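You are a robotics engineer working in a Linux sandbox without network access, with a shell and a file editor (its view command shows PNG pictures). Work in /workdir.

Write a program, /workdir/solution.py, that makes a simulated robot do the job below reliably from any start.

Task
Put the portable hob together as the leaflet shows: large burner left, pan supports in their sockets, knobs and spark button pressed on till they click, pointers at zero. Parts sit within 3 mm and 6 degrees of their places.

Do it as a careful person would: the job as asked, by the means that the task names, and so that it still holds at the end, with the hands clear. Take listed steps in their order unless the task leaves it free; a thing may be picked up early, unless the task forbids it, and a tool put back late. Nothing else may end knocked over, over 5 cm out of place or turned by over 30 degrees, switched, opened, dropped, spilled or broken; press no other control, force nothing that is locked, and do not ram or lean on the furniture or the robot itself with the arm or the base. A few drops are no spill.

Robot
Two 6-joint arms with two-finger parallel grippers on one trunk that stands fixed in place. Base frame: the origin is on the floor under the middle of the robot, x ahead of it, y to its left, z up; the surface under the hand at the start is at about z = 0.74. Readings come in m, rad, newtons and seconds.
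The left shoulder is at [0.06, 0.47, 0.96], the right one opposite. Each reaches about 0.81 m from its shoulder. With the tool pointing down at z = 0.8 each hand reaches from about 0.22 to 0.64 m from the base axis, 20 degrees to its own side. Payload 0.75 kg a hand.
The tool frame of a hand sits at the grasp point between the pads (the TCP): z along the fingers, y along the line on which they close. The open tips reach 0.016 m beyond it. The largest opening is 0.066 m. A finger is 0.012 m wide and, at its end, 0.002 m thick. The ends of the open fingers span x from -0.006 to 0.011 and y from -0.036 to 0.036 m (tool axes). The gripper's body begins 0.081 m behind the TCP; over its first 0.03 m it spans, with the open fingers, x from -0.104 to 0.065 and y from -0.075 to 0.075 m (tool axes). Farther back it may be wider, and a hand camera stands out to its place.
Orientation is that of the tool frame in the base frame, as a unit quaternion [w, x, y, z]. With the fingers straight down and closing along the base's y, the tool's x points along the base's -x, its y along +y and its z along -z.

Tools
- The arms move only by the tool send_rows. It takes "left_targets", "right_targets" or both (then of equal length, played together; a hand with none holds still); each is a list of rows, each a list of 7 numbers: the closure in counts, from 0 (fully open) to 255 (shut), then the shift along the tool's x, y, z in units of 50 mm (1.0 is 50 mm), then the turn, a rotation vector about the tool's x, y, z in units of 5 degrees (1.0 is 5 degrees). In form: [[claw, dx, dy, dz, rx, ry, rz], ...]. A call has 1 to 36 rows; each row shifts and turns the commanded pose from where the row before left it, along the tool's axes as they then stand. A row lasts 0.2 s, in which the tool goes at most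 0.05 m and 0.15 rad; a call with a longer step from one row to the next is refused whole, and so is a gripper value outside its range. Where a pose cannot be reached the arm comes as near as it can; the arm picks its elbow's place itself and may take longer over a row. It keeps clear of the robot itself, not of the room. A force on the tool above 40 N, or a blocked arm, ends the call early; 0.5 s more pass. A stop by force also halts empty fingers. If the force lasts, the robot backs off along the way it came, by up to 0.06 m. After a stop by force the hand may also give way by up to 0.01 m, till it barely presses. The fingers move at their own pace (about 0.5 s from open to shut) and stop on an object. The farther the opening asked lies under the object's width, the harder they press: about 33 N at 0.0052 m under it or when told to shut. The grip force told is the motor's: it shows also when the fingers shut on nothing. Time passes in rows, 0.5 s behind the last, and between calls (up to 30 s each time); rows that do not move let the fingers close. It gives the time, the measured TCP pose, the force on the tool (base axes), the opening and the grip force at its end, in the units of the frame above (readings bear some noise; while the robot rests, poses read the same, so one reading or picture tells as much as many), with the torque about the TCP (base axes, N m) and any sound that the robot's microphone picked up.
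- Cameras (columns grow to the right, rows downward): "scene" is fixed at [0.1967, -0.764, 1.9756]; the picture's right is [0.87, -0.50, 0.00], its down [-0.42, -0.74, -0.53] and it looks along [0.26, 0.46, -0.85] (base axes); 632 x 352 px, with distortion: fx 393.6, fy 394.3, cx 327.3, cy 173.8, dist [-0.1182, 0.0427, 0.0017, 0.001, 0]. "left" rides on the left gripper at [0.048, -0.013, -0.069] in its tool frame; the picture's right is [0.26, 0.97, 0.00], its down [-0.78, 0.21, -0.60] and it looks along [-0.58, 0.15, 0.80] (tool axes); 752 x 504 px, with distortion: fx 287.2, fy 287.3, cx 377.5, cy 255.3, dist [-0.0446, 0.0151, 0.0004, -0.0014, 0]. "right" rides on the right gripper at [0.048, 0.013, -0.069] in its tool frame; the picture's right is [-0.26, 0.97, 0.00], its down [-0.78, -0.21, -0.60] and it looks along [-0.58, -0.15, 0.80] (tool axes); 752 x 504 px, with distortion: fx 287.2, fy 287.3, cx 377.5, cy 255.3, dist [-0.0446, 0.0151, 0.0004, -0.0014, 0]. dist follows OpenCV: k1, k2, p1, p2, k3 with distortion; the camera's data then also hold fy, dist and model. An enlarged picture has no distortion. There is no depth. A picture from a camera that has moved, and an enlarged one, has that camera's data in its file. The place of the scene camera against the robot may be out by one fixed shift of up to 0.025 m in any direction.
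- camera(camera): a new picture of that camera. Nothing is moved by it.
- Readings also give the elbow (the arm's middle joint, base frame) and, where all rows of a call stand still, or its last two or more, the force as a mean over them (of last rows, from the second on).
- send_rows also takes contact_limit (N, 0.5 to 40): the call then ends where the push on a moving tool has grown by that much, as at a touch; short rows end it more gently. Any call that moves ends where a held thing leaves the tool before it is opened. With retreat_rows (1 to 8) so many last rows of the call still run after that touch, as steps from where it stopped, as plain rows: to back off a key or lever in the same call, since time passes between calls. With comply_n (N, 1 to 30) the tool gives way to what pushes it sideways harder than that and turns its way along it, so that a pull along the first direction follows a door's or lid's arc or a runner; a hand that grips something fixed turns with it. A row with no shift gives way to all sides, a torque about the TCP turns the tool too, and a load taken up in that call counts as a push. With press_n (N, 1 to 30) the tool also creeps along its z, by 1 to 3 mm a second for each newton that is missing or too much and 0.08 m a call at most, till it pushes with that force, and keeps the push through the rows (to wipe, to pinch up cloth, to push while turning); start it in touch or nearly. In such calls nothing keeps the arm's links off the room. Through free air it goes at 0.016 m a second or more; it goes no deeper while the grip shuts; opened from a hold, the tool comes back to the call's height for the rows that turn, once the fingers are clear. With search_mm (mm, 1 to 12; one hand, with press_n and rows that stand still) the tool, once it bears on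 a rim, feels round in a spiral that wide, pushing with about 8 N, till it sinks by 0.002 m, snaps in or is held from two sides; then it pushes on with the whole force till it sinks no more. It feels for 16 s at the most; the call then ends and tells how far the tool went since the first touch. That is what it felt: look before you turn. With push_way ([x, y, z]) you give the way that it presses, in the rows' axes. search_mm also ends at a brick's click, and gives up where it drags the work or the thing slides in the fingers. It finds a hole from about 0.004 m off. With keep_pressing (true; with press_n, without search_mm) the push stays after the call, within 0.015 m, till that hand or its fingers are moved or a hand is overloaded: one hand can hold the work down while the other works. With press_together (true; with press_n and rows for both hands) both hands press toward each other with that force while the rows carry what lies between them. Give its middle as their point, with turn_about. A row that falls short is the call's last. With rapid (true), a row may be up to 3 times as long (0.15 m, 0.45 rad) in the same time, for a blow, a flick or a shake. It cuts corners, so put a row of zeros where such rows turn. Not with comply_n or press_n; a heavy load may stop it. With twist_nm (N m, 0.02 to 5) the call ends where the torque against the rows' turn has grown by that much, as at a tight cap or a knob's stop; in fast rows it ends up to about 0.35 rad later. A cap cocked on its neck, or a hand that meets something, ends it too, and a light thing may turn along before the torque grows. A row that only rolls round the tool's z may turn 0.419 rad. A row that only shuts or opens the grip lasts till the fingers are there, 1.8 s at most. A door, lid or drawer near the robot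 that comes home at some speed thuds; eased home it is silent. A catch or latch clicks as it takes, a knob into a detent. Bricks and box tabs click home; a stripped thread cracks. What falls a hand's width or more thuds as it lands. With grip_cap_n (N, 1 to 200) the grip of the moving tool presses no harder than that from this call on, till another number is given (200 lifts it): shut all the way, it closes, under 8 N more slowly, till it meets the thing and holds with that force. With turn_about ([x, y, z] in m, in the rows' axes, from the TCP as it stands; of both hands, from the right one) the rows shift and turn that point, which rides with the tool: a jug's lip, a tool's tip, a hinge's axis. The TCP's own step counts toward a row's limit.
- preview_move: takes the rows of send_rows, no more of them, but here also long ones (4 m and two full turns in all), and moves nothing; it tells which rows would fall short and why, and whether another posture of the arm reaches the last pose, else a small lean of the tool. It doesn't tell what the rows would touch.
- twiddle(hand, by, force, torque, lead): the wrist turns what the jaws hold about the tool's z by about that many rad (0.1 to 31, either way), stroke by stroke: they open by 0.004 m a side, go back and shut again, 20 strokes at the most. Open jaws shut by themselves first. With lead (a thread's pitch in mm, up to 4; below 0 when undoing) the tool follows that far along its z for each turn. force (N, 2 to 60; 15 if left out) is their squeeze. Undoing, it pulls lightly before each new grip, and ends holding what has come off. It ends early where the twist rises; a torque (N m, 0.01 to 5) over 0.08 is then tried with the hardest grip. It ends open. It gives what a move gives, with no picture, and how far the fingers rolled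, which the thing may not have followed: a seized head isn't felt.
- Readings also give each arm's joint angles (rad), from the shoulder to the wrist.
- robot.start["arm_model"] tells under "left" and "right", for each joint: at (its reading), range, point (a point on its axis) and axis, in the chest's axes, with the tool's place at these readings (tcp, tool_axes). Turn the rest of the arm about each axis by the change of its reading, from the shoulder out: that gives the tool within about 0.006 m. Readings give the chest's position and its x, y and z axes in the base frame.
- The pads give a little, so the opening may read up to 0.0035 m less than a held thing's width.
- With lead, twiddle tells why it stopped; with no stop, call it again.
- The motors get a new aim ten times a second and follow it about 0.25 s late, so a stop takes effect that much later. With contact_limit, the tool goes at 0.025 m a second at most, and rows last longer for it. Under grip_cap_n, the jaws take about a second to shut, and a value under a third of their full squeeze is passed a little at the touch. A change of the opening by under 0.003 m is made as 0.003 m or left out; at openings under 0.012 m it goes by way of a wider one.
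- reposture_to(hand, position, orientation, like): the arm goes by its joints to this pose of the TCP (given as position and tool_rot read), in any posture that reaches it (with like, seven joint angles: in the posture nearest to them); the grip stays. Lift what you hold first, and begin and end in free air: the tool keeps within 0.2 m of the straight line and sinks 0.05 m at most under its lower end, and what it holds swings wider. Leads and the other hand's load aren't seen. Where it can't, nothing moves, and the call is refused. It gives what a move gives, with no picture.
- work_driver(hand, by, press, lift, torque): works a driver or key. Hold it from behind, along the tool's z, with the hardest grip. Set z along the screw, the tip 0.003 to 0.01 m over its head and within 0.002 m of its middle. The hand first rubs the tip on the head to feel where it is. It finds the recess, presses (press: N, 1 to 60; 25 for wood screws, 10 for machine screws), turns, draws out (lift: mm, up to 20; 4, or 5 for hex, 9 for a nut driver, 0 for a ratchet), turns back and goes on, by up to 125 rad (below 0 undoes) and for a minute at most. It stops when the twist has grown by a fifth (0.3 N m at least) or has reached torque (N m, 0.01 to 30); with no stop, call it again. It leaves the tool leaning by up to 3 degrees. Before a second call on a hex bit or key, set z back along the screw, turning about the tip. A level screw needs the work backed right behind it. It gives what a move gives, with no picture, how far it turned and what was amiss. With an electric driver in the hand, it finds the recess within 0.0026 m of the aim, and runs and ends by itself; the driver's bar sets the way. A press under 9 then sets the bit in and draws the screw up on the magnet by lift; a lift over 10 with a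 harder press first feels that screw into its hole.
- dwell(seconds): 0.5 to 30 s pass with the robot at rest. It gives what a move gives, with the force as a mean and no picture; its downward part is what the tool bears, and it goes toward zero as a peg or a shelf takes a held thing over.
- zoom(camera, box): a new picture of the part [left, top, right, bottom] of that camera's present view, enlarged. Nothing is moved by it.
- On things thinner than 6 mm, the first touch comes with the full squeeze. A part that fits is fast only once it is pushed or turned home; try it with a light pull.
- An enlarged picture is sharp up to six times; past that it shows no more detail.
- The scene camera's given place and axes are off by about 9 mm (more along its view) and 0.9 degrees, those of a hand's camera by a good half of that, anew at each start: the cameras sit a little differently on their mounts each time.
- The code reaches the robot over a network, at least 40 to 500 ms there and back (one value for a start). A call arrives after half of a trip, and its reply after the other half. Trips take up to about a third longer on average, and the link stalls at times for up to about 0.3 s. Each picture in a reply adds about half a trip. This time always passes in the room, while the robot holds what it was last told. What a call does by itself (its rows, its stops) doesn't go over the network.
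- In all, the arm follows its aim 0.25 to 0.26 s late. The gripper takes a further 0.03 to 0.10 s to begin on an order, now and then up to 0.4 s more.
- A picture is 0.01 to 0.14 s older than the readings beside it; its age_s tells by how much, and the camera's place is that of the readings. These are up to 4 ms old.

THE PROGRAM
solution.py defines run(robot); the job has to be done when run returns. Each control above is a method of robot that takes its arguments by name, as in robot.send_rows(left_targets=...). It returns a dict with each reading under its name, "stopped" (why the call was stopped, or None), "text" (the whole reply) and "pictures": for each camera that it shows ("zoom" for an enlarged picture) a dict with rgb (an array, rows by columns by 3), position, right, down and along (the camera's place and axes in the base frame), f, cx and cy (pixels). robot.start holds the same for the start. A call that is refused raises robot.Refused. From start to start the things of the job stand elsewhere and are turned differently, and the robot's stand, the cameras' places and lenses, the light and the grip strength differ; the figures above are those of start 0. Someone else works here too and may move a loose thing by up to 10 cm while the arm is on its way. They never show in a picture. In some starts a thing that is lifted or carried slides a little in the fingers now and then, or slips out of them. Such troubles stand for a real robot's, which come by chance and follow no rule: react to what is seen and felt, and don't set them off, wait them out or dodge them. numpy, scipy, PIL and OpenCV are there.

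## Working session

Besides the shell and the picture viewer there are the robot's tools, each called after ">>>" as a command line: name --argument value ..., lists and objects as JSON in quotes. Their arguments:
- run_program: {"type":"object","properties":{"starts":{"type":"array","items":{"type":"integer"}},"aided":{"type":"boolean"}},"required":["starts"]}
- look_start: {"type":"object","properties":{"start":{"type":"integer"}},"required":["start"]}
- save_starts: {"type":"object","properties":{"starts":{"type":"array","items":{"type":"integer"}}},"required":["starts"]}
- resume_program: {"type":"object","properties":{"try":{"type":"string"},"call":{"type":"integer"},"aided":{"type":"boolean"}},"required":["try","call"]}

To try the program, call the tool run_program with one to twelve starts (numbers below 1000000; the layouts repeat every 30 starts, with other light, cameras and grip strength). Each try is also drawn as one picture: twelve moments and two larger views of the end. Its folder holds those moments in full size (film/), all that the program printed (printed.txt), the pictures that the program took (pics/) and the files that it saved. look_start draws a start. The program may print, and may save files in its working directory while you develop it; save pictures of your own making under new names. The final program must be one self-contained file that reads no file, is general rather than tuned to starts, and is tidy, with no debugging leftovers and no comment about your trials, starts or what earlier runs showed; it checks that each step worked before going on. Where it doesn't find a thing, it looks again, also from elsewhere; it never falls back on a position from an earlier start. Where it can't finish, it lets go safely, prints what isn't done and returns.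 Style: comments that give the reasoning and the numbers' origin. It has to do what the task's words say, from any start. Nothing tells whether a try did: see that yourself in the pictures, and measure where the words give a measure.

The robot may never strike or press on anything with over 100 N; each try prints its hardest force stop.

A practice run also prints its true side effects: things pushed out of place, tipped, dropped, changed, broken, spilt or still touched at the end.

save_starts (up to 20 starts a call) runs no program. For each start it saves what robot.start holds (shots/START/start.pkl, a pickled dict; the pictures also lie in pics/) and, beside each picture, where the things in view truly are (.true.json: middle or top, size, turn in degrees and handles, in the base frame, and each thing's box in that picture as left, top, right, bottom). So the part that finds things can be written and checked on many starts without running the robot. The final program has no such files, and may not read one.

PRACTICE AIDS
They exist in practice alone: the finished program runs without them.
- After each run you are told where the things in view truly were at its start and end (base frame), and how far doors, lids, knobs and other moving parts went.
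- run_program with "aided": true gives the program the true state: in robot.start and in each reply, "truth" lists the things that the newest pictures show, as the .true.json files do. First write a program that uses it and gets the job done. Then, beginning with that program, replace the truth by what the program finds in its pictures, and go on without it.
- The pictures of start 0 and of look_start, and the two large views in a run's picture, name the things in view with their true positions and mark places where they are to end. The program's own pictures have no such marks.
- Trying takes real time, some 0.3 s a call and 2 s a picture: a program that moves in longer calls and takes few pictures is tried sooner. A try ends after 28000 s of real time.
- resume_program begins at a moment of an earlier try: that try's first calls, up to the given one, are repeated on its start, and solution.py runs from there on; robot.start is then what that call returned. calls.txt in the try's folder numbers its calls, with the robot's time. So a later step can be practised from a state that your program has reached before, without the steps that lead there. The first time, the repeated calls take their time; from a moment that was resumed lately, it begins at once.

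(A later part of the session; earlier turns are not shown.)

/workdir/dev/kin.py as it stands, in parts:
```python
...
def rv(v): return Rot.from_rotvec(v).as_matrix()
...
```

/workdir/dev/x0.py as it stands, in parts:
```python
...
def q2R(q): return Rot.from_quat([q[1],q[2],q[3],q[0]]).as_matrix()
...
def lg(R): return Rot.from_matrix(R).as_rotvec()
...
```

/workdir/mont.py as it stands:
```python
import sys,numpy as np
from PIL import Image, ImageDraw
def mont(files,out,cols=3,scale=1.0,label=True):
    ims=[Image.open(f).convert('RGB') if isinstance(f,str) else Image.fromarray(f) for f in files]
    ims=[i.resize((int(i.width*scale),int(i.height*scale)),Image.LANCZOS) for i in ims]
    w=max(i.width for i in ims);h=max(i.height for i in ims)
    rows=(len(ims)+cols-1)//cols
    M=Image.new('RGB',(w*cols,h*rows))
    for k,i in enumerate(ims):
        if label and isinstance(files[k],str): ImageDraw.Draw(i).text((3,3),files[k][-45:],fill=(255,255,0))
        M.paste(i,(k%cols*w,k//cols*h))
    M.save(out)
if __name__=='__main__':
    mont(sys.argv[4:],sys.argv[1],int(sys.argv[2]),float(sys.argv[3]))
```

>>> run_program --starts '[0]' --aided true

```text
start 0: the program ran to its end; ended at 62 s after 67 calls; force stops 0; side effects: none; picture: runs/006_start0/film.png
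truly, at the start (base frame, m): portable hob middle [0.561, -0.106, 0.776], turned -87.0 degrees; drip liner middle [0.457, 0.29, 0.755], turned -89.0 degrees; large burner head middle [0.575, 0.168, 0.765], turned -89.0 degrees; large flame ring middle [0.567, -0.358, 0.756], turned -90.0 degrees; large burner cap middle [0.479, -0.358, 0.754], turned -90.0 degrees; pan support middle [0.442, -0.482, 0.779], turned -90.0 degrees; drip liner middle [0.617, 0.294, 0.755], turned -89.0 degrees; small burner head middle [0.66, 0.17, 0.765], turned -89.0 degrees; small flame ring middle [0.402, -0.358, 0.756], turned -90.0 degrees; small burner cap middle [0.649, -0.358, 0.754], turned -90.0 degrees; pan support middle [0.612, -0.482, 0.779], turned -90.0 degrees; hob knob middle [0.5, 0.161, 0.761], turned -64.0 degrees; hob knob middle [0.405, 0.159, 0.761], turned -129.0 degrees; spark button middle [0.452, 0.2, 0.757], turned -179.0 degrees; drip liner board middle [0.538, 0.247, 0.752], turned -89.0 degrees; pan support board middle [0.527, -0.44, 0.744], turned -90.0 degrees
truly, at the end (base frame, m): portable hob middle [0.561, -0.106, 0.776], turned -87.0 degrees; drip liner middle [0.457, 0.29, 0.755], turned -89.0 degrees; large burner head middle [0.575, 0.168, 0.765], turned -89.0 degrees; large flame ring middle [0.567, -0.358, 0.756], turned -90.0 degrees; large burner cap middle [0.479, -0.358, 0.754], turned -90.0 degrees; pan support middle [0.442, -0.482, 0.779], turned -90.0 degrees; drip liner middle [0.617, 0.294, 0.755], turned -89.0 degrees; small burner head middle [0.66, 0.17, 0.765], turned -89.0 degrees; small flame ring middle [0.402, -0.358, 0.756], turned -90.0 degrees; small burner cap middle [0.649, -0.358, 0.754], turned -90.0 degrees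; pan support middle [0.612, -0.482, 0.779], turned -90.0 degrees; hob knob middle [0.5, 0.161, 0.761], turned -64.0 degrees; hob knob middle [0.405, 0.159, 0.761], turned -129.0 degrees; spark button middle [0.452, 0.2, 0.757], turned -179.0 degrees; pan support board middle [0.527, -0.44, 0.744], turned -90.0 degrees; portable hob leaflet middle [0.829, -0.202, 0.873], turned -85.0 degrees
```

```bash
cd /workdir; d=$(ls -d runs/* | tail -1); echo $d; ls $d/pics/*zoom.png | wc -l; python3 mont.py v/m.png 4 0.62 $d/pics/*zoom.png
```

```text
runs/006_start0
23
```

View /workdir/v/m.png

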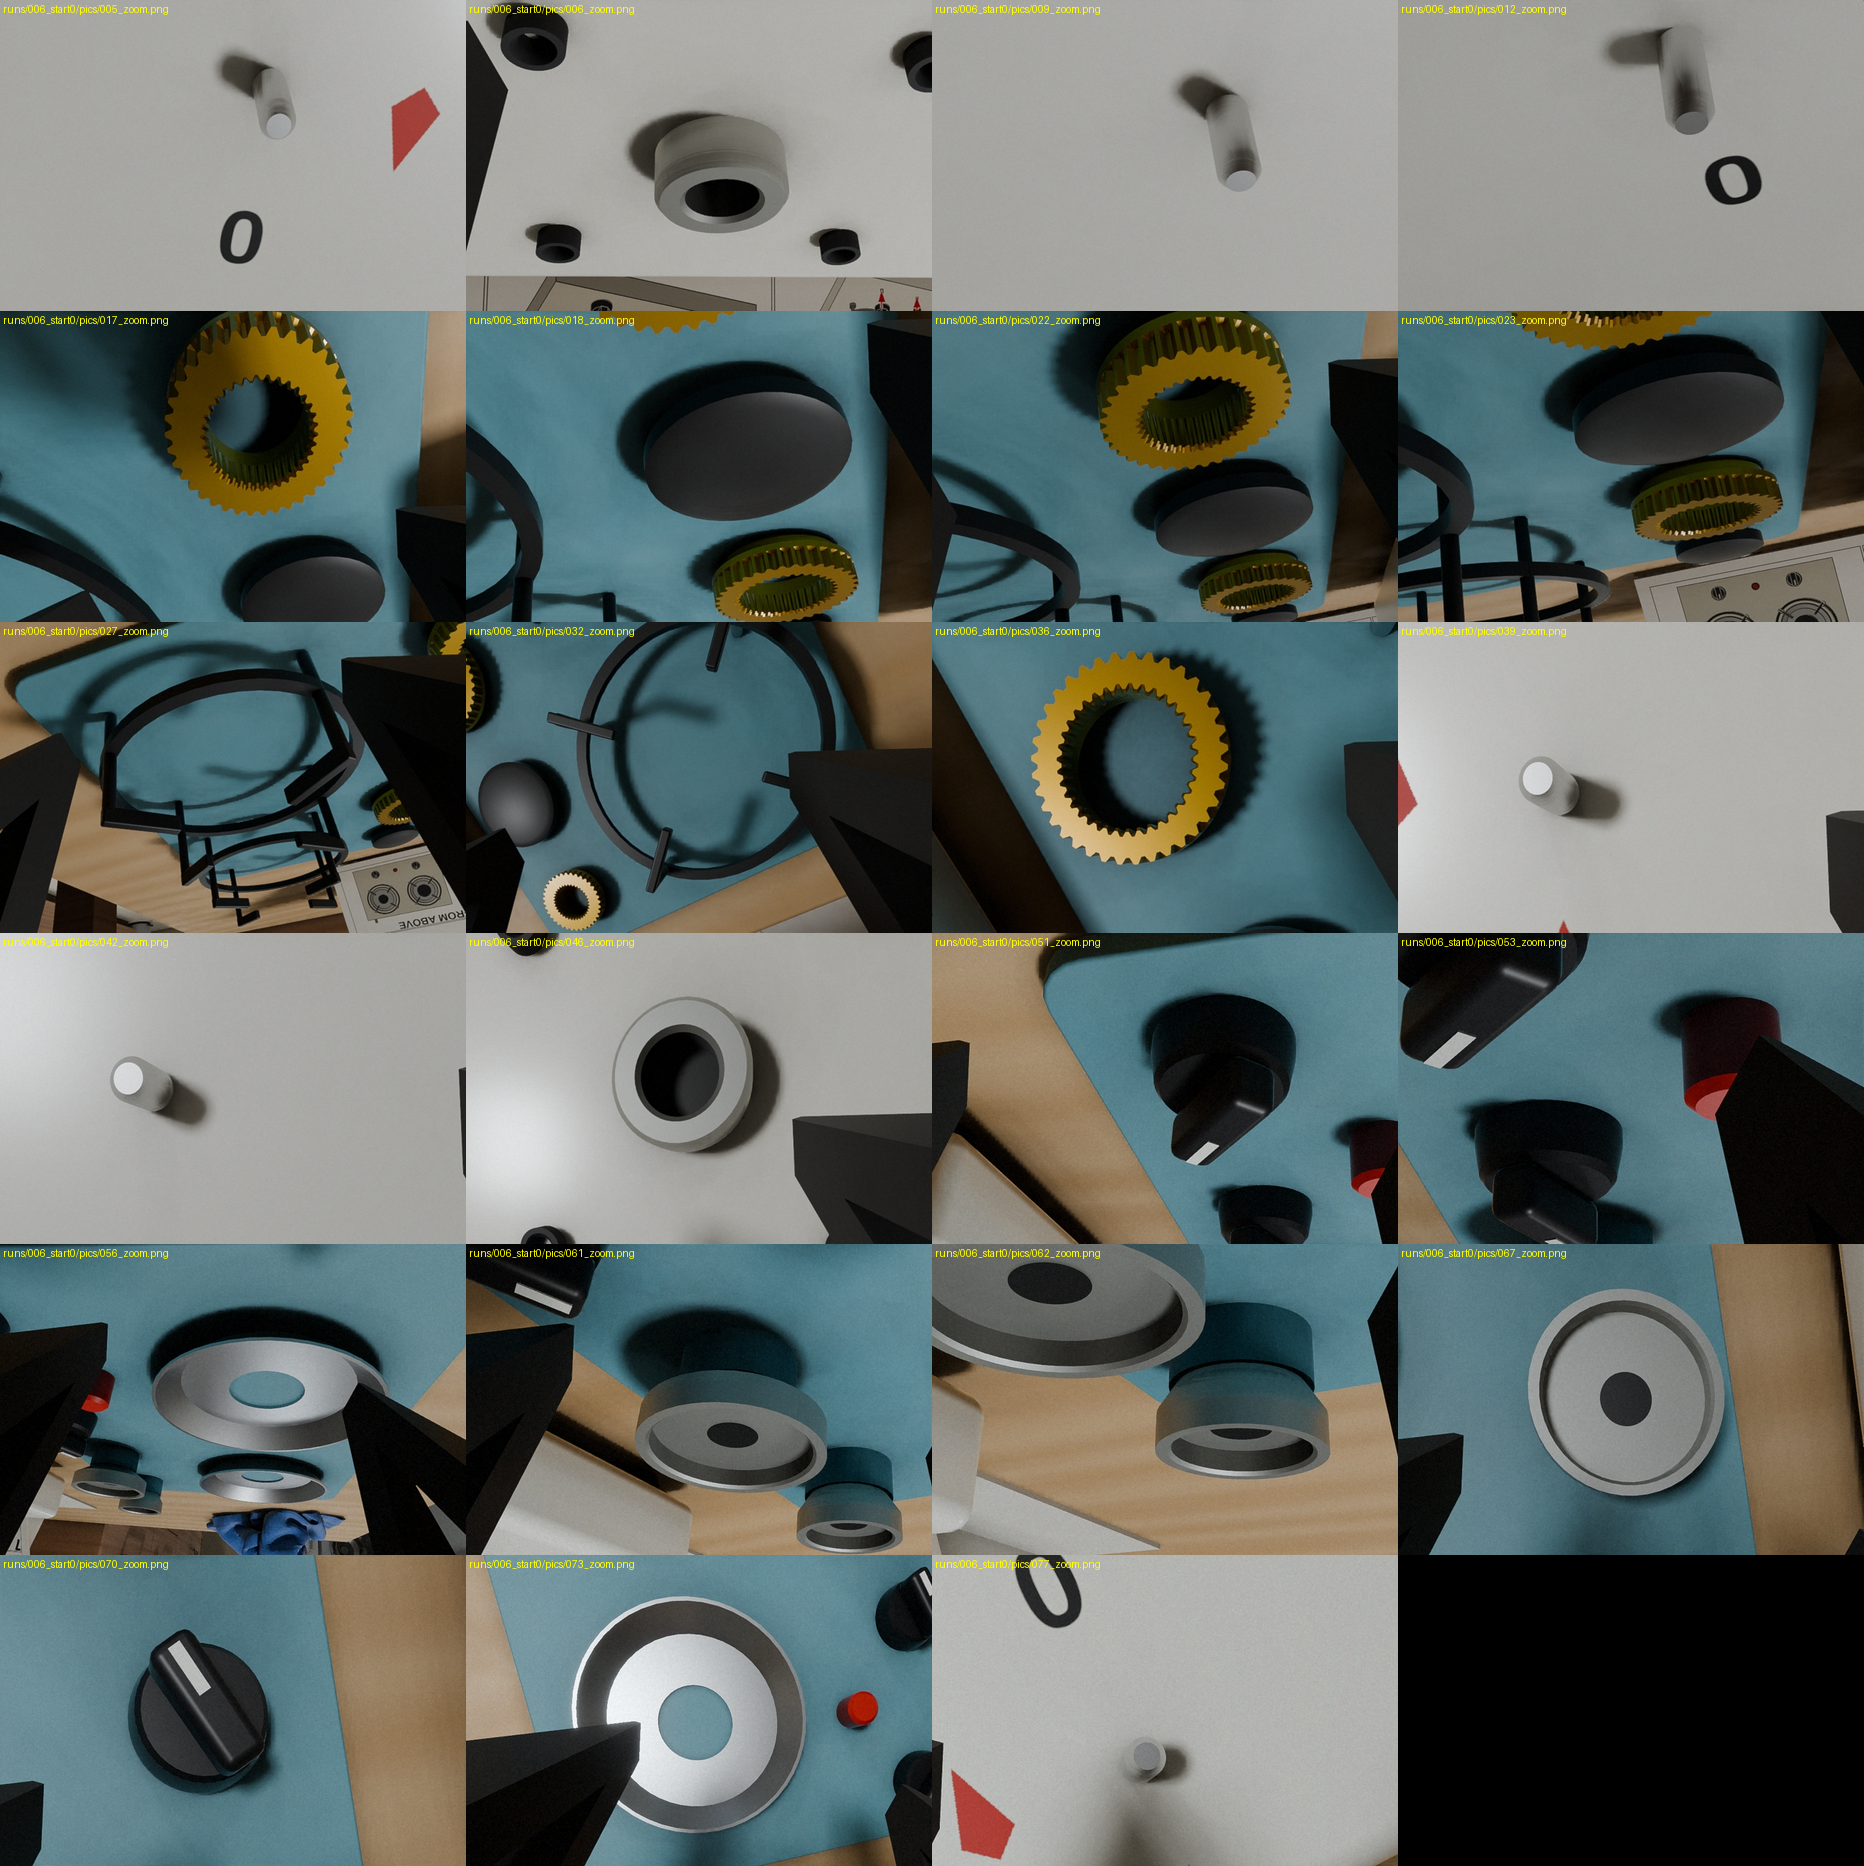

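```bash
cd /workdir; cat > dev/vis0.py <<'E'
import numpy as np, cv2, pickle, sys
sys.path.insert(0,'/workdir/dev')
from kin import *
from scipy.optimize import least_squares
from scipy import ndimage as ndi
np.set_printoptions(precision=2,suppress=True,linewidth=200)
class Cam:
    def __init__(s,p):
        s.rgb=p['rgb'];s.f=np.array([p['f'],p.get('fy',p['f'])]);s.c=np.array([p['cx'],p['cy']]);s.d=np.array(p.get('dist',np.zeros(5)),float)
        s.R=Rot.from_matrix(np.array([p['right'],p['down'],p['along']]).T).as_matrix();s.p=np.array(p['position'],float)
    def pc(s,X):
        x=X[...,0]/X[...,2];y=X[...,1]/X[...,2];r=np.minimum(x*x+y*y,4);k1,k2,p1,p2,_=s.d
        g=1+k1*r+k2*r*r
        return np.stack([x*g+2*p1*x*y+p2*(r+2*x*x),y*g+p1*(r+2*y*y)+2*p2*x*y],-1)*s.f+s.c
    def proj(s,X,R=None,p=None):
        R=s.R if R is None else R; p=s.p if p is None else p
        return s.pc((np.asarray(X)-p)@R)
    def rayc(s,u):
        K=np.array([[s.f[0],0,s.c[0]],[0,s.f[1],s.c[1]],[0,0,1]])
        x=cv2.undistortPointsIter(np.asarray(u,float).reshape(-1,1,2),K,s.d,None,None,(3,30,1e-9)).reshape(-1,2)
        return np.c_[x,np.ones(len(x))]
    def onz(s,u,z):
        d=s.rayc(u)@s.R.T; return s.p+d*((z-s.p[2])/d[:,2])[:,None]
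def hobblobs(rgb):
    f=rgb.astype(np.float32); g=f.mean(2)
    bg=cv2.morphologyEx(cv2.GaussianBlur(g,(0,0),1),cv2.MORPH_CLOSE,np.ones((61,61)))
    dark=(g<0.5*bg); red=(f[...,0]-f[...,1]>0.25*bg)&(f[...,0]>1.5*f[...,1])
    out=[]
    for kind,m in(('d',dark&~red),('r',red)):
        m=ndi.binary_fill_holes(m); n,lab,st,ce=cv2.connectedComponentsWithStats(m.astype(np.uint8))
        for i in range(1,n):
            x,y,w,h,a=st[i]
            if a<12 or a>5000 or x==0 or y==0 or x+w>=752 or y+h>=504: continue
            ring=cv2.dilate((lab==i).astype(np.uint8),np.ones((11,11)))&~cv2.dilate((lab==i).astype(np.uint8),np.ones((7,7)))
            c=np.median(f[ring>0],0)
            if c.min()>0.85*c.max() and c.mean()>90: out.append((kind,ce[i],a))
    return out
E
cat > a2.py <<'E'
import sys; sys.path.insert(0,'dev')
from vis0 import *
L=[e for e in pickle.load(open('runs/005_start0/log.pkl','rb')) if e['kind']=='pic']
Rh=rv([0,0,np.radians(3)]);ph=np.array([0.561,-0.106,0.793])
for i in (5,6,7,8,25,26):
    c=Cam(L[i]['pic']); print(i,L[i]['h'],c.p)
    for k,u,a in hobblobs(c.rgb):
        X=(c.onz(u,0.793 if k=='r' else 0.797)[0]-ph)@Rh
        d=(c.onz(u,0.793)[0]-c.p)@c.R[:,2]
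        print('  ',k,u.round(),X[:2].round(4)*1e3,'area mm2 %.0f'%(a*(d/c.f[0])**2*1e6))
E
python3 a2.py
```

```text
5 right [ 0.58 -0.16  1.  ]
   d [233.  29.] [92.2 65.1] area mm2 319
   d [96. 52.] [ 88.8 174.6] area mm2 347
   d [474.  96.] [ 44.1 -85.9] area mm2 647
   d [509. 111.] [  35.2 -107.1] area mm2 176
   d [214. 134.] [30.6 93.7] area mm2 185
   d [170. 127.] [ 37.6 129.4] area mm2 523
   d [ 26. 147.] [ 29.1 274. ] area mm2 138
   d [491. 173.] [ -0.9 -99.7] area mm2 279
   d [391. 192.] [-13.  -34.7] area mm2 252
   d [268. 198.] [-16.   58.7] area mm2 242
   d [152. 203.] [-19.1 165. ] area mm2 254
   d [464. 251.] [-54.9 -86.5] area mm2 93
   d [345. 291.] [-90.8   4.2] area mm2 13
   d [470. 293.] [-87.9 -92.7] area mm2 11
   d [465. 301.] [-95.  -89.8] area mm2 10
   r [424. 288.] [-86.8 -58.5] area mm2 68
   r [461. 319.] [-113.4  -88.6] area mm2 17
6 right [ 0.59 -0.07  1.  ]
   d [172.  91.] [122.1 299.2] area mm2 231
   d [186.  97.] [116.3 282. ] area mm2 128
   d [448. 134.] [89.9 50.1] area mm2 279
   d [302. 133.] [ 87.2 161.2] area mm2 241
   d [611. 135.] [ 93.7 -45.3] area mm2 266
   d [113. 143.] [ 73.4 377.6] area mm2 22
   d [491. 173.] [66.7 18.7] area mm2 320
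   d [169. 192.] [ 31.4 298.9] area mm2 270
   d [188. 195.] [ 30.3 275.8] area mm2 117
   d [130. 190.] [ 28.8 352.6] area mm2 13
   d [353. 209.] [ 33.8 112.3] area mm2 425
   d [391. 220.] [28.3 82.4] area mm2 197
   d [117. 245.] [-29.1 371.4] area mm2 128
   d [299. 271.] [-21.3 154.2] area mm2 242
   d [431. 291.] [-18.4  46.9] area mm2 250
   d [356. 335.] [-63.4  99.1] area mm2 78
   d [487. 405.] [-93.  -4.] area mm2 7
   d [481. 416.] [-102.4   -1.5] area mm2 9
   r [322. 361.] [-95.6 128.5] area mm2 58
   r [353. 400.] [-122.1   97.6] area mm2 13
   r [588. 424.] [-90.5 -69.1] area mm2 82
   r [630. 473.] [-117.1  -98.7] area mm2 23
7 right [ 0.59 -0.07  1.06]
   d [285. 214.] [ 23.7 209.4] area mm2 1420
   d [222. 112.] [126.3 298.4] area mm2 188
   d [234. 117.] [120.2 281.2] area mm2 125
   d [144. 144.] [ 88.6 416.6] area mm2 109
   d [337. 151.] [ 89.8 157.3] area mm2 193
   d [452. 154.] [92.2 49.4] area mm2 241
   d [491. 173.] [78.4 14.6] area mm2 525
   d [234. 198.] [ 34.2 276.5] area mm2 113
   d [379. 210.] [ 37.7 108.9] area mm2 378
   d [408. 218.] [32.7 80.6] area mm2 183
   d [164. 241.] [-27.1 381.2] area mm2 178
   d [181. 239.] [-20.5 353.5] area mm2 51
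   d [332. 259.] [-15.9 151.9] area mm2 195
   d [438. 274.] [-13.3  46.6] area mm2 221
   d [376. 308.] [-57.1 100.7] area mm2 14
   d [381. 311.] [-58.5  95.5] area mm2 14
   d [484. 364.] [-88.6  -4.7] area mm2 15
   r [458.  20.] [203.8  58.4] area mm2 14
   r [482.  23.] [200.8  38.6] area mm2 20
   r [506.  26.] [197.4  19.4] area mm2 13
   r [350. 332.] [-89.2 126.5] area mm2 56
   r [375. 363.] [-115.4   96.3] area mm2 12
   r [559. 374.] [-84.1 -67. ] area mm2 78
   r [590. 410.] [-110.7  -96.2] area mm2 21
8 right [ 0.51 -0.12  1.07]
   d [669.  33.] [ 105.9 -142.5] area mm2 398
   d [192.  34.] [128.9 306.5] area mm2 228
   d [512.  43.] [102.7 -34.8] area mm2 305
   d [203.  42.] [120.  289.2] area mm2 136
   d [402.  50.] [100.1  59.2] area mm2 280
   d [297.  58.] [ 97.1 167.6] area mm2 243
   d [577. 105.] [ 54.5 -91.5] area mm2 626
   d [336. 107.] [ 49.1 119.3] area mm2 456
   d [189. 117.] [ 39.  306.6] area mm2 266
   d [363. 119.] [38.2 89.9] area mm2 138
   d [596. 128.] [  37.3 -108. ] area mm2 174
   d [204. 123.] [ 32.  283.9] area mm2 117
   d [491. 173.] [ -4.1 -33.7] area mm2 568
   d [294. 167.] [-11.1 161.5] area mm2 191
   d [392. 170.] [-8.1 55.6] area mm2 191
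   d [128. 204.] [-72.3 410.3] area mm2 57
   r [313. 241.] [-86.3 134.8] area mm2 40
   r [509. 262.] [-80.3 -60.9] area mm2 78
   r [539. 297.] [-107.4  -90.9] area mm2 20
25 left [0.47 0.07 1.03]
   d [512.  21.] [ -6.4 -42.1] area mm2 237
   d [368.  30.] [15.7 85. ] area mm2 99
   d [425.  58.] [-14.6  46.6] area mm2 220
   d [569.  53.] [-45.7 -96.1] area mm2 77
   d [592.  82.] [ -76.3 -117.2] area mm2 12
   d [ 85. 120.] [ 12.7 286. ] area mm2 253
   d [314. 108.] [-24.  145.1] area mm2 212
   d [630. 132.] [-137.  -157.2] area mm2 296
   d [114. 124.] [  6.1 272.2] area mm2 9
   d [508. 123.] [-84.4 -14.3] area mm2 11
   d [392. 135.] [-61.5  93.8] area mm2 83
   r [555.  96.] [-76.4 -75.2] area mm2 63
   r [586. 112.] [-102.  -109.4] area mm2 13
   r [378. 182.] [-91.9 117.5] area mm2 67
   r [420. 197.] [-116.6   86.4] area mm2 16
26 left [0.56 0.03 1.  ]
   d [540.  28.] [  94.7 -148.1] area mm2 244
   d [450.  63.] [ 85.2 -42. ] area mm2 225
   d [532.  93.] [  43.1 -116.4] area mm2 935
   d [355. 101.] [77.4 46.8] area mm2 214
   d [582. 134.] [  -8.1 -163.9] area mm2 240
   d [ 98. 164.] [ 85.8 208.3] area mm2 178
   d [224. 156.] [ 68.8 144. ] area mm2 223
   d [501. 177.] [-15.2 -54.1] area mm2 214
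   d [326. 189.] [27.1 91.7] area mm2 490
   d [ 59. 188.] [ 79.6 230.2] area mm2 336
   d [354. 201.] [11.8 76. ] area mm2 104
   d [558. 200.] [ -56.8 -110.3] area mm2 72
   d [415. 224.] [-21.3  37.6] area mm2 196
   d [621. 256.] [-144.7 -175. ] area mm2 163
   d [297. 288.] [-28.1 137.4] area mm2 201
   d [384. 304.] [-67.7  85.9] area mm2 95
   d [ 48. 356.] [ -3.3 275.8] area mm2 55
   d [247. 414.] [-92.2 203.1] area mm2 480
   r [548. 242.] [-90.7 -88.4] area mm2 61
   r [580. 253.] [-119.  -123.8] area mm2 12
   r [369. 355.] [-100.3  111.2] area mm2 72
   r [416. 365.] [-127.9   79.8] area mm2 19
```

```bash
cd /workdir; cat >> dev/vis0.py <<'E'
def circle(c,r,n=48):
    a=np.arange(n)*2*np.pi/n; e=np.c_[np.cos(a),np.sin(a),0*a]
    return np.array(c)+r*e, e
def polygon(V,per=5):
    V=np.array(V,float); X=[];N=[]
    area=np.sum(V[:,0]*np.roll(V[:,1],-1)-V[:,1]*np.roll(V[:,0],-1))
    for a,b in zip(V,np.roll(V,-1,0)):
        d=(b-a)/np.linalg.norm(b-a)*np.sign(area)
        for t in np.linspace(0.2,0.8,per): X.append([*(a+t*(b-a)),0]); N.append([d[1],-d[0],0])
    return np.array(X),np.array(N)
def imnormals(cam,X,N,R,p,T=None):
    "image normal of a level curve with in-plane outward normal N"
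    T=np.cross([0,0,1],N) if T is None else T
    u=cam.proj(X,R,p); t=cam.proj(X+1e-4*T,R,p)-u; o=cam.proj(X+1e-4*N,R,p)-u
    n=np.c_[t[:,1],-t[:,0]]; n/=np.linalg.norm(n,axis=1)[:,None]; n*=np.sign((n*o).sum(1))[:,None]
    return u,n
def search(img,u,n,reach,sign,sig=1.0):
    t=np.arange(-reach-3,reach+3.01,0.5); P=(u[:,None]+n[:,None]*t[None,:,None]).astype(np.float32)
    pr=cv2.remap(img,P[...,0],P[...,1],cv2.INTER_LINEAR,borderValue=np.nan)
    g=ndi.gaussian_filter1d(pr,sig*2,axis=1,order=1,mode='nearest')*2
    g=np.nan_to_num(g); g=np.where(np.asarray(sign).reshape(-1,1)==0,np.abs(g),g*np.asarray(sign).reshape(-1,1))
    k=np.argmax(g[:,6:-6],1)+6; i=np.arange(len(u)); a,b,c=g[i,k-1],g[i,k],g[i,k+1]
    off=t[k]+0.25*(a-c)/np.minimum(a-2*b+c,-1e-9)
    ok=(b>=a)&(b>=c)
    lo=np.nan_to_num(pr[i,k-5]);hi=np.nan_to_num(pr[i,k+5])
    return off,b*ok,lo,hi
E
cat > ba.py <<'E'
import sys; sys.path.insert(0,'dev')
from vis0 import *
import itertools
L=[e for f in ('005','006') for e in pickle.load(open(f'runs/{f}_start0/log.pkl','rb')) if e['kind']=='pic' and e['box'] is None and e['tag']!='claw']
Rh=rv([0,0,np.radians(3)]);ph=np.array([0.561,-0.106,0.793])
F=[]
for sy in(1,-1):
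    for a in(1,-1):
        for b in (1,-1): F.append(('d',[0.03+a*.048,sy*.095+b*.048,0.004]))
    F+=[('d',[-.06,sy*.095,0]),('r',[-.09,sy*.095+.027,0]),('r',[-.115,sy*.095,0])]
FX=np.array([f[1] for f in F]);FK=np.array([f[0] for f in F])
views=[]
for i,e in enumerate(L):
    c=Cam(e['pic']); R0=Rh.T@c.R;p0=Rh.T@(c.p-ph); c.R,c.p=R0,p0
    B=hobblobs(c.rgb)
    if len(B)<4: continue
    U=np.array([b[1] for b in B]);K=np.array([b[0] for b in B]); rays=c.rayc(U); rays/=np.linalg.norm(rays,axis=1)[:,None]
    best=(0,None)
    D=(FX-p0)@R0; dist=np.linalg.norm(D,axis=1); D/=dist[:,None]
    pairs=[(a,b) for a in range(len(F)) for b in range(len(B)) if FK[a]==K[b] and D[a]@rays[b]>np.cos(0.2)]
    for (a,b),(a2,b2) in itertools.combinations(pairs,2):
        if a==a2 or b==b2: continue
        Q=Rot.align_vectors(rays[[b,b2]],D[[a,a2]])[0]
        if Q.magnitude()>0.2: continue
        A=np.arccos(np.clip(Q.apply(D)@rays.T,-1,1))+(FK[:,None]!=K[None])
        sc=np.maximum(0,1-(A.min(1)/0.04)**2).sum()
        if sc>best[0]: best=(sc,[(m,A[m].argmin()) for m in range(len(F)) if A[m].min()<0.04])
    if best[1] is None or len(best[1])<4: continue
    m=np.array(best[1])
    views.append(dict(c=c,m=m,U=U[m[:,1]],e=e,i=i))
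def pose(v,x): return rv(x[:3])@v['c'].R, v['c'].p+x[3:6]
def geo(g):
    X=[]
    for sy in(1,-1):
        for a in(1,-1):
            for b in (1,-1): X.append([0.03+a*g[0],sy*.095+b*g[0],g[1]])
        X+=[[g[2],sy*g[7]+g[8],0],[g[3],sy*g[7]+g[4],0],[g[5],sy*g[7]+g[6],0]]
    return np.array(X)
def res(x):
    X=geo(x[:9]);r=[]
    for k,v in enumerate(views):
        y=x[9+6*k:15+6*k];R,p=pose(v,y); r+=[(v['c'].proj(X[v['m'][:,0]],R,p)-v['U']).ravel(),y[:3]/0.1,y[3:]/0.02]
    return np.concatenate(r)
x=np.r_[.048,.004,-.06,-.09,.027,-.115,0,.095,0,np.zeros(6*len(views))]
s=least_squares(res,x,loss='soft_l1',x_scale=0.01);x=s.x
print(x[:9]*1e3)
for k,v in enumerate(views):
    y=x[9+6*k:15+6*k];R,p=pose(v,y); v['R'],v['p']=R,p
    print(v['i'],v['e']['h'],len(v['m']),np.degrees(y[:3]),y[3:]*1e3,np.abs(v['c'].proj(geo(x)[v['m'][:,0]],R,p)-v['U']).max().round(1))
pickle.dump(views,open('views.pkl','wb'))
# rectified views of the marks
ims=[]
for v in views:
    if v['i'] in (9,10,11) or v['i']>36:
        for sy in (1,-1):
            gx,gy=np.meshgrid(np.linspace(-.045,-.125,401),np.linspace(.045,-.015,301),indexing='ij')
            u=v['c'].proj(np.stack([gx,gy+sy*.095,0*gx],-1),v['R'],v['p']).astype(np.float32)
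            im=cv2.remap(v['c'].rgb,u[...,0],u[...,1],cv2.INTER_CUBIC)
            if (im.mean(2)>80).mean()>0.85: ims.append(im)
cv2.imwrite('v/m.png',np.hstack(ims[:5])[...,::-1])
E
time python3 ba.py
```

```text
[  50.74    3.11  -64.54  -93.78   29.24 -121.15    0.74   94.87    1.  ]
0 right 10 [-1.78  2.17 -2.03] [ 6.51 -2.34 -0.64] 0.3
1 right 9 [-1.73  2.25 -2.05] [ 6.18  3.33 -1.29] 0.6
2 right 6 [-1.54  1.67 -1.99] [ 7.83 -3.13 -3.55] 0.4
3 right 11 [-1.24  1.9  -1.94] [ 0.61  0.27 -3.85] 1.3
4 right 7 [-0.71  2.28 -1.92] [-4.23 -4.92 -7.52] 0.7
5 right 8 [-0.24  2.79 -1.76] [ -0.33  -9.16 -10.81] 0.9
6 right 7 [-0.16  2.62 -1.42] [  3.49  -2.83 -13.81] 0.4
7 right 9 [-0.32  3.16 -1.37] [  4.97  -1.7  -11.95] 1.9
8 right 10 [ 0.01  2.65 -1.6 ] [ -0.6   -7.34 -10.61] 3.7
9 right 4 [-0.07  2.38 -1.74] [ -1.09 -11.38 -12.75] 0.3
10 right 4 [-0.2   2.59 -2.07] [ -5.45 -13.54 -14.82] 0.2
12 right 7 [ 0.44  2.2  -2.01] [ -5.7  -15.22 -11.82] 0.6
14 right 4 [ 0.42  2.94 -1.75] [ -5.63 -16.9  -11.46] 4.3
15 right 7 [ 0.34  2.26 -2.06] [ -3.77 -12.28  -4.34] 0.1
18 left 4 [ 8.84  5.33 -7.79] [-24.96  40.42  34.14] 3.7
21 left 5 [ 2.05 -2.14 -5.1 ] [ 0.23 10.    0.13] 0.1
22 left 4 [ 2.67 -2.11 -5.07] [-2.45  6.62  1.48] 0.1
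24 left 7 [ 2.31 -2.25 -4.74] [-7.64 10.7   4.95] 1.0
25 left 9 [ 2.34 -3.02 -4.63] [-9.72 -2.13  7.81] 0.2
26 left 14 [ 2.78 -3.32 -4.11] [-5.01 -4.27  5.55] 0.6
27 left 8 [ 1.95 -2.76 -4.6 ] [-8.46 -5.65  2.92] 0.4
28 left 9 [ 1.31 -2.61 -4.88] [-5.58 -0.89  3.11] 2.7
29 left 11 [ 1.14 -2.74 -4.78] [-9.27  3.21 -0.76] 0.5
30 right 4 [-1.25  2.45 -2.28] [ 9.23 -2.67 -3.1 ] 0.4
31 right 5 [-0.35  2.54 -1.58] [ 6.88  0.18 -5.29] 8.4
32 right 5 [ 6.1  10.64 -0.56] [-5.91 17.03 11.24] 11.4
36 right 4 [ 1.61  2.45 -1.66] [ -6.16 -20.65 -10.43] 0.2
38 right 4 [-1.01  2.56 -2.43] [ -4.55 -11.53 -13.11] 0.4
40 right 9 [ 0.15  2.72 -1.56] [  1.16 -10.24 -14.6 ] 16.0
41 left 5 [-0.03  2.68 -3.18] [-62.62   4.5   -2.89] 9.0
44 left 6 [ 2.87 -2.25 -4.96] [-3.6   4.75  1.56] 0.2
45 left 4 [ 2.39 -2.25 -5.23] [-8.32  3.5   0.21] 0.1
47 left 6 [ 2.05 -2.87 -4.83] [-10.46  -5.8    2.3 ] 0.2
real	1m17.765s
user	1m23.003s
sys	0m0.419s
```

View /workdir/v/m.png

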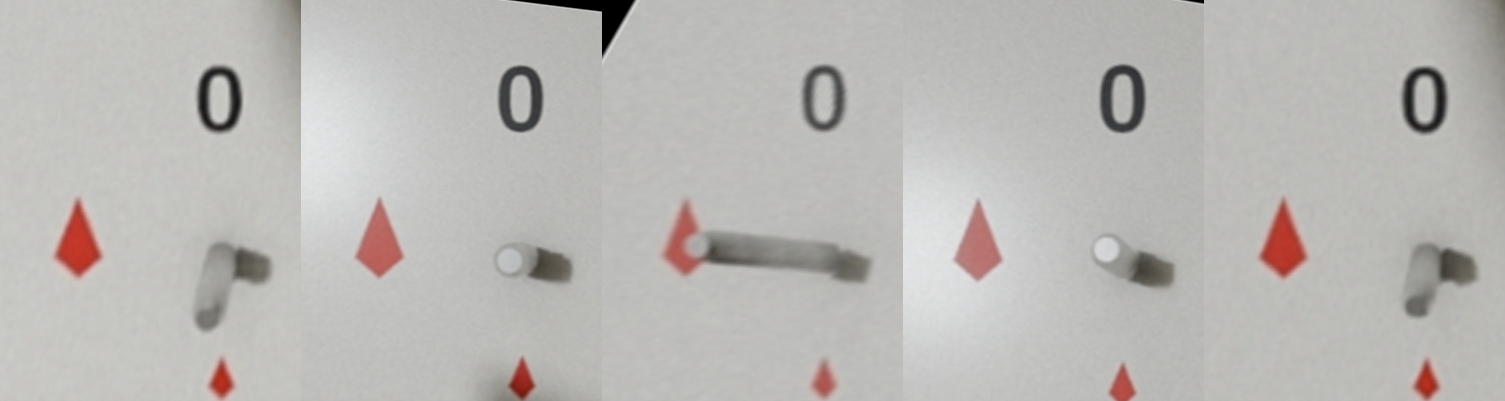

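```bash
cd /workdir; cat >> dev/vis0.py <<'E'
def gn(res,x,blocks=None,it=6,eps=1e-6):
    "robust Gauss-Newton, numeric jacobian"
    x=np.array(x,float)
    for _ in range(it):
        r=res(x); J=np.stack([(res(x+eps*e)-r)/eps for e in np.eye(len(x))],1)
        w=1/(1+(r/0.7)**2); x=x-np.linalg.solve(J.T@(J*w[:,None])+1e-3*np.eye(len(x)),J.T@(w*r))
    return x
def draw(rgb,pts,scale=1,col=(0,255,0)):
    im=cv2.resize(rgb,None,fx=scale,fy=scale,interpolation=cv2.INTER_CUBIC)
    for u in np.asarray(pts).reshape(-1,2):
        if np.all(np.abs(u)<5000): cv2.circle(im,tuple(np.round(((u+0.5)*scale-0.5)*16).astype(int)),12,col,-1,cv2.LINE_AA,4)
    return im
E
cat > ba2.py <<'E'
import sys; sys.path.insert(0,'dev')
from vis0 import *
views=[v for v in pickle.load(open('views.pkl','rb')) if v['i'] not in (18,31,32,40,41,14)]
k=90/95
for v in views: v['p']=(v['p']-[0.03,0,0])*k
names='s rs hs kx ky ktop kmid kbot kw sx sy stop smid sbot sw zx zy za zb rh hh f cx cy'.split()
g0=dict(s=48.08,rs=7.5,hs=7,kx=0,ky=27.7+.9,ktop=-108.5,kmid=-119.5,kbot=-123.5,kw=4.5,sx=0,sy=1.6,stop=-138.5,smid=-144,sbot=-146.5,sw=2.5,zx=-89.6,zy=.9,za=6.2,zb=4.2,rh=11.5,hh=16,f=0,cx=0,cy=0)
def model(g,p):
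    g={n:x*1e-3 for n,x in zip(names,g)};X=[];N=[];T=[]
    for sy in (1,-1):
        for a in(1,-1):
            for b in(1,-1):
                c=np.array([a*g['s'],sy*.09+b*g['s'],0]); x,n=circle(c,g['rs'],24); far=(n@(p-c))<0
                x[far,2]=g['hs']; X.append(x);N.append(n);T+=[0]*24
        for y,t,m,bo,w in(('ky','ktop','kmid','kbot','kw'),('sy','stop','smid','sbot','sw')):
            y=sy*.09+g[y]; x,n=polygon([[g[t],y],[g[m],y+g[w]],[g[bo],y],[g[m],y-g[w]]],4);X.append(x);N.append(n);T+=[1]*16
        a=np.arange(20)*np.pi/10; e=2/2.6
        X.append(np.c_[g['zx']+g['za']*np.sign(np.cos(a))*np.abs(np.cos(a))**e,sy*.09+g['zy']+g['zb']*np.sign(np.sin(a))*np.abs(np.sin(a))**e,0*a])
        n=np.c_[np.sign(np.cos(a))*np.abs(np.cos(a))**(2-e)/g['za'],np.sign(np.sin(a))*np.abs(np.sin(a))**(2-e)/g['zb'],0*a];N.append(n/np.linalg.norm(n,axis=1)[:,None]);T+=[2]*20
    return np.vstack(X),np.vstack(N),np.array(T)
g=np.array([g0[n] for n in names],float)
def setcam(c,g): c.f=np.array([287.2,287.3])+g[-3]; c.c=np.array([377.5,255.3])+g[-2:]
for it,reach in enumerate((4,3,2,2,2)):
    H=np.zeros((len(g),)*2);b=np.zeros(len(g));keep=[]
    for v in views:
        c=v['c'];setcam(c,g);img=c.rgb[...,1].astype(np.float32)
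        X,N,T=model(g,v['p']);u,n=imnormals(c,X,N,v['R'],v['p']);off,st,lo,hi=search(img,u,n,reach,1)
        ok=(st>8)&(hi>90)&(((X-v['p'])@v['R'][:,2])>0.02); m=u+n*off[:,None]; p0=v['p'].copy()
        def res(x):
            setcam(c,x[6:]); return ((c.proj(model(x[6:],p0)[0][ok],rv(x[:3])@v['R'],v['p']+x[3:6])-m[ok])*n[ok]).sum(1)
        x=np.r_[np.zeros(6),g];r=res(x);J=np.stack([(res(x+1e-6*e)-r)/1e-6 for e in np.eye(len(x))],1);w=1/(1+(r/(0.25*reach))**2)
        A=J.T@(J*w[:,None]);y=J.T@(w*r);Ai=np.linalg.inv(A[:6,:6]+np.eye(6))
        H+=A[6:,6:]-A[6:,:6]@Ai@A[:6,6:];b+=y[6:]-A[6:,:6]@Ai@y[:6];keep.append((Ai,A[:6,6:],y[:6]));v['n']=ok.sum();v['mad']=np.median(np.abs(r));v['cov']=Ai*0.09;v['m2']=m[ok]
    pri=np.ones(len(g))*0.01
    if it<2: pri[-3:]=1e6
    dg=-np.linalg.solve(H+np.diag(pri),b);g+=dg
    for v,(Ai,B,y) in zip(views,keep):
        d=-Ai@(y+B@dg);v['R']=rv(d[:3])@v['R'];v['p']=v['p']+d[3:]
print({n:round(float(x),2) for n,x in zip(names,g)})
print([(v['i'],int(v['n']),round(float(v['mad']),2)) for v in views])
pickle.dump(views,open('views2.pkl','wb'))
E
time python3 ba2.py
```

```text
{'s': 48.1, 'rs': 6.93, 'hs': 6.42, 'kx': 0.0, 'ky': 27.15, 'ktop': -107.89, 'kmid': -119.88, 'kbot': -123.72, 'kw': 4.4, 'sx': 0.0, 'sy': 0.05, 'stop': -137.16, 'smid': -144.43, 'sbot': -147.11, 'sw': 2.23, 'zx': -89.72, 'zy': 0.38, 'za': 6.25, 'zb': 4.13, 'rh': 11.5, 'hh': 16.0, 'f': -0.8, 'cx': -0.7, 'cy': -0.7}
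[(0, 210, 0.17), (1, 229, 0.16), (2, 170, 0.13), (3, 262, 0.19), (4, 178, 0.2), (5, 175, 0.11), (6, 182, 0.1), (7, 182, 0.15), (8, 218, 0.18), (9, 141, 0.14), (10, 72, 0.11), (12, 191, 0.2), (15, 227, 0.35), (21, 175, 0.25), (22, 81, 0.14), (24, 172, 0.15), (25, 168, 0.11), (26, 283, 0.11), (27, 152, 0.12), (28, 192, 0.13), (29, 254, 0.12), (30, 168, 0.14), (36, 108, 0.21), (38, 108, 0.11), (44, 136, 0.16), (45, 72, 0.16), (47, 106, 0.12)]
real	0m13.752s
user	0m13.521s
sys	0m0.280s
```

```bash
cd /workdir; cat > cal.py <<'E'
import sys; sys.path.insert(0,'dev')
from vis0 import *
views=pickle.load(open('views2.pkl','rb')); st=pickle.load(open('shots/0/start.pkl','rb'))
Rh=rv([0,0,np.radians(3)]);ph=np.array([0.561,-0.106,0.795])+Rh@[0.030,0,0]
for h in ('right','left'):
    K=Kin(st,h); V=[v for v in views if v['e']['h']==h]
    for v in V:
        r=v['e']['r'];p=np.array(r[h+'_position']);R=q2R(r[h+'_tool_rot']);c=Cam(v['e']['pic'])
        v['q']=np.array(r[h+'_joint angles'])[J6];v['Mp']=R.T@(c.p-p);v['MR']=R.T@c.R; v['cp'],v['cR']=c.p,c.R
        v['tp']=ph+Rh@v['p'];v['tR']=Rh@v['R']
    Mp=np.mean([v['Mp'] for v in V],0);MR=Rot.from_matrix([v['MR'] for v in V]).mean().as_matrix()
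    print(h,Mp*1e3,np.std([v['Mp'] for v in V],0)*1e3,np.degrees(np.std([lg(v['MR']@MR.T) for v in V],0)))
    for v in V: 
        v['q'],_=K.ik(v['cp']-v['cR']@MR.T@Mp,v['cR']@MR.T,v['q'])
        tp=v['tp']-v['tR']@MR.T@Mp; q,_=K.ik(tp,v['tR']@MR.T,v['q']);p,R,J=K.fk(v['q'])
        print('%2d'%v['i'],'q',v['q'],'dq deg',np.degrees(q-v['q']).round(1),'dTCP',((tp-p)*1e3).round(1),'sd',np.sqrt(np.diag(v['cov'])[3:].sum()).round(4)*1e3)
    def res(x,show=False):
        out=[]
        for v in V:
            p,R,J=K.fk(v['q']); tau=-J[2]
            p,R,J=K.fk(v['q']+x[:6]+x[12:18]*tau)
            cp=p+R@(Mp+x[6:9])+x[18:21];cR=R@rv(x[9:12])@MR
            d=np.r_[lg(Rh.T@cR@v['R'].T),Rh.T@(cp-v['tp'])]
            C=v['cov']+np.diag([0.002]*3+[0.0005]*3)**2
            out.append(np.linalg.solve(np.linalg.cholesky(C),d))
            if show: print(v['i'],np.degrees(d[:3]),d[3:]*1e3)
        return np.r_[np.concatenate(out),x[:6]/0.1,x[6:9]/0.004,x[9:12]/0.008,x[12:18]/0.05,x[18:21]/0.003]
    s=least_squares(res,np.zeros(21),x_scale=0.01);x=s.x
    print('off',np.degrees(x[:6]),'mount',x[6:9]*1e3,np.degrees(x[9:12]),'sag',np.degrees(x[12:18]),'base',x[18:]*1e3,s.cost);res(x,True)
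E
time python3 cal.py
```

```text
right [ 48.03  12.45 -69.86] [0.73 0.29 0.2 ] [0.06 0.06 0.04]
 0 q [ 0.61  0.43  1.33 -0.    1.38 -0.  ] dq deg [-1.   4.9 -5.5 -0.2  3.5  0.9] dTCP [ 14.3  -1.5 -12.8] sd 0.4
 1 q [ 0.76  0.57  1.21  0.01  1.2  -0.03] dq deg [-1.1  5.  -6.5  0.   4.3  1. ] dTCP [ 14.3  -0.2 -12.7] sd 0.2
 2 q [0.55 0.63 1.16 0.01 1.35 0.03] dq deg [-0.9  5.6 -7.5 -0.2  4.7  1.2] dTCP [ 14.2  -1.7 -13.1] sd 0.2
 3 q [ 0.55  0.63  1.16  0.    1.35 -1.02] dq deg [ 0.2  4.1 -4.7 -0.1  2.9  2.2] dTCP [  5.4   4.6 -12.8] sd 0.1
 4 q [ 0.57  0.63  1.21 -0.01  1.15 -2.05] dq deg [ 0.1  1.9 -0.7  0.4  0.8  2. ] dTCP [ -2.9   0.6 -15.1] sd 0.1
 5 q [ 0.58  0.63  1.15 -0.02  1.03 -2.81] dq deg [-0.7  1.4  0.6  1.2  0.4  0.9] dTCP [ -2.5  -5.9 -18.3] sd 0.2
 6 q [ 0.69  0.8   0.91 -0.06  0.83 -2.77] dq deg [-0.7  2.1 -0.5  1.5  0.7  0.6] dTCP [  1.2  -5.1 -22.1] sd 0.2
 7 q [ 0.69  0.8   0.73 -0.06  1.02 -2.78] dq deg [-0.6  1.2  1.1  1.1 -0.1  1.1] dTCP [  0.1  -4.7 -22. ] sd 0.4
 8 q [ 0.72  0.4   1.37 -0.09  0.79 -2.73] dq deg [-0.9  1.5  1.   1.4 -0.3  0.6] dTCP [  1.2  -5.7 -21.9] sd 0.3
 9 q [ 0.5   0.6   1.39  0.02  0.8  -2.92] dq deg [-0.7  1.9 -0.2  1.3  0.7  0.6] dTCP [ -2.4  -5.  -18.2] sd 0.1
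10 q [ 0.62  0.38  1.81 -0.05  0.63 -2.75] dq deg [-1.   2.2 -0.   1.5  0.3  0.2] dTCP [ -1.5  -7.3 -18.2] sd 0.2
12 q [ 0.46  0.09  1.88 -0.12  0.85 -2.53] dq deg [-0.6  2.1  0.6  0.7 -0.5  1.4] dTCP [ -1.3  -3.2 -18.3] sd 0.3
15 q [-0.03  0.13  1.96  0.01  1.05 -1.78] dq deg [ 1.6  3.2 -1.8  0.1  0.7  3.7] dTCP [  5.3  10.6 -12. ] sd 0.7
30 q [ 0.58  0.36  1.75 -0.03  0.68  0.08] dq deg [-1.2  4.8 -6.   0.3  4.   0.8] dTCP [ 17.8  -0.5 -12.3] sd 0.1
36 q [-0.03 -0.12  2.27  0.04  0.56 -2.94] dq deg [ 0.1  3.3 -0.   1.4 -1.   1. ] dTCP [  0.7   2.8 -19.1] sd 0.6
38 q [ 0.65  0.3   2.   -0.18  0.34 -2.6 ] dq deg [-1.1  2.9 -0.5  2.  -0.1 -0.4] dTCP [  2.1  -6.7 -20.7] sd 0.2
off [ 0.21  0.22 -0.5   0.32  2.82  2.17] mount [-10.87  -0.15   9.25] [ 0.49  0.18 -0.02] sag [-0.   -0.07  0.49  0.26  0.02  0.  ] base [13.62 -3.91 -3.77] 33.40011214983125
0 [ 0.03 -0.08 -0.05] [-0.28  0.17 -0.31]
1 [-0.08  0.01 -0.02] [ 0.15  0.34 -0.14]
2 [-0.    0.04 -0.  ] [0.03 0.17 0.01]
3 [-0.02  0.06  0.04] [0.32 0.15 0.02]
4 [-0.03  0.05  0.03] [0.26 0.44 0.55]
5 [-0.02 -0.12 -0.02] [-0.44  0.12  0.13]
6 [-0.01 -0.02 -0.05] [-0.28 -0.02 -0.09]
7 [ 0.09  0.12 -0.04] [ 0.82 -0.57 -0.24]
8 [-0.04  0.07 -0.02] [ 0.38 -0.05  0.08]
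9 [-0.    0.03  0.02] [-0.08  0.08 -0.24]
10 [ 0.07 -0.19 -0.  ] [-0.37  0.43  0.22]
12 [ 0.    0.03 -0.02] [-0.07 -0.02  0.39]
15 [0.17 0.03 0.07] [-0.54 -1.34 -0.27]
30 [-0.05 -0.01  0.01] [-0.03 -0.13  0.05]
36 [0.06 0.09 0.05] [ 0.27 -0.22 -0.11]
38 [ 0.02 -0.13 -0.01] [-0.36  0.03  0.14]
left [ 47.66 -13.44 -69.26] [0.63 0.42 0.16] [0.07 0.05 0.04]
21 q [ 0.5   0.6   1.41  0.02  0.79 -1.6 ] dq deg [ 1.3  0.9 -0.  -2.2 -1.4 -3.1] dTCP [-0.6 -7.9 -6.7] sd 0.6
22 q [ 0.5   0.58  1.5   0.03  0.64 -2.92] dq deg [ 1.   1.  -0.4 -2.3 -0.8 -3.4] dTCP [ 0.6 -5.5 -5.8] sd 0.5
24 q [ 0.5   0.06  1.79  0.02  0.87 -2.91] dq deg [ 1.2  0.5  0.6 -2.3 -1.6 -3.2] dTCP [ 0.6 -3.8 -5.9] sd 0.7
25 q [ 0.83  0.44  1.42 -0.03  0.77 -2.82] dq deg [ 0.9  1.3 -0.8 -2.1 -0.8 -3.6] dTCP [ 0.9 -6.8 -5.8] sd 0.4
26 q [ 0.76  0.8   0.93  0.02  0.75 -2.91] dq deg [ 0.8  1.5 -1.6 -2.1 -0.1 -3.7] dTCP [ 0.5 -6.7 -6.1] sd 0.2
27 q [ 0.89  0.83  0.96 -0.06  0.91 -2.75] dq deg [ 0.8  1.4 -1.2 -1.9 -0.5 -3.7] dTCP [ 0.3 -6.2 -5.9] sd 0.2
28 q [ 0.89  0.78  0.99 -0.04  1.06 -1.46] dq deg [ 1.   1.3 -1.2 -1.8 -0.6 -3.6] dTCP [-0.5 -7.7 -5.6] sd 0.2
29 q [ 0.93  0.76  1.   -0.04  1.15  0.15] dq deg [ 1.   1.9 -2.4 -2.1 -0.  -3.5] dTCP [ 1.9 -9.  -4.9] sd 0.2
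44 q [ 0.53  0.5   1.61  0.01  0.52 -2.87] dq deg [ 1.   1.1 -0.2 -2.4 -1.2 -3.2] dTCP [ 0.2 -6.3 -6.7] sd 0.3
45 q [ 0.66  0.39  1.89 -0.18  0.35 -2.59] dq deg [ 0.9  1.5 -1.1 -2.  -0.6 -3.9] dTCP [ 1.2 -8.1 -5.8] sd 0.8
47 q [ 0.92  0.7   1.29 -0.12  0.65 -2.66] dq deg [ 0.8  1.4 -1.  -2.3 -1.  -3.4] dTCP [-0.  -7.5 -6.1] sd 0.3
off [ 0.35  0.09 -0.55 -1.84 -0.31 -4.21] mount [-1.85 -1.19  5.28] [-0.06 -0.11  0.05] sag [ 0.   -0.02  0.71  1.08  0.63  0.  ] base [-2.52 -5.52 -2.18] 14.242892533535462
21 [-0.    0.07 -0.01] [0.46 0.3  0.55]
22 [-0.17 -0.    0.05] [-0.3   0.1  -0.56]
24 [-0.05  0.08 -0.02] [ 0.58 -0.2  -0.29]
25 [-0.02 -0.07  0.02] [-0.26  0.46 -0.15]
26 [-0.06 -0.08 -0.01] [-0.19 -0.04  0.  ]
27 [ 0.09 -0.01 -0.03] [ 0.13 -0.03 -0.03]
28 [ 0.06 -0.09 -0.  ] [-0.26  0.02 -0.18]
29 [-0.02 -0.03 -0.05] [ 0.05 -0.09 -0.27]
44 [ 0.02  0.04 -0.03] [ 0.3  -0.28  0.53]
45 [-0.13 -0.23  0.28] [-1.33  0.51 -0.04]
47 [0.22 0.17 0.01] [ 0.32 -0.15  0.35]
real	0m6.590s
user	0m6.545s
sys	0m0.187s
```

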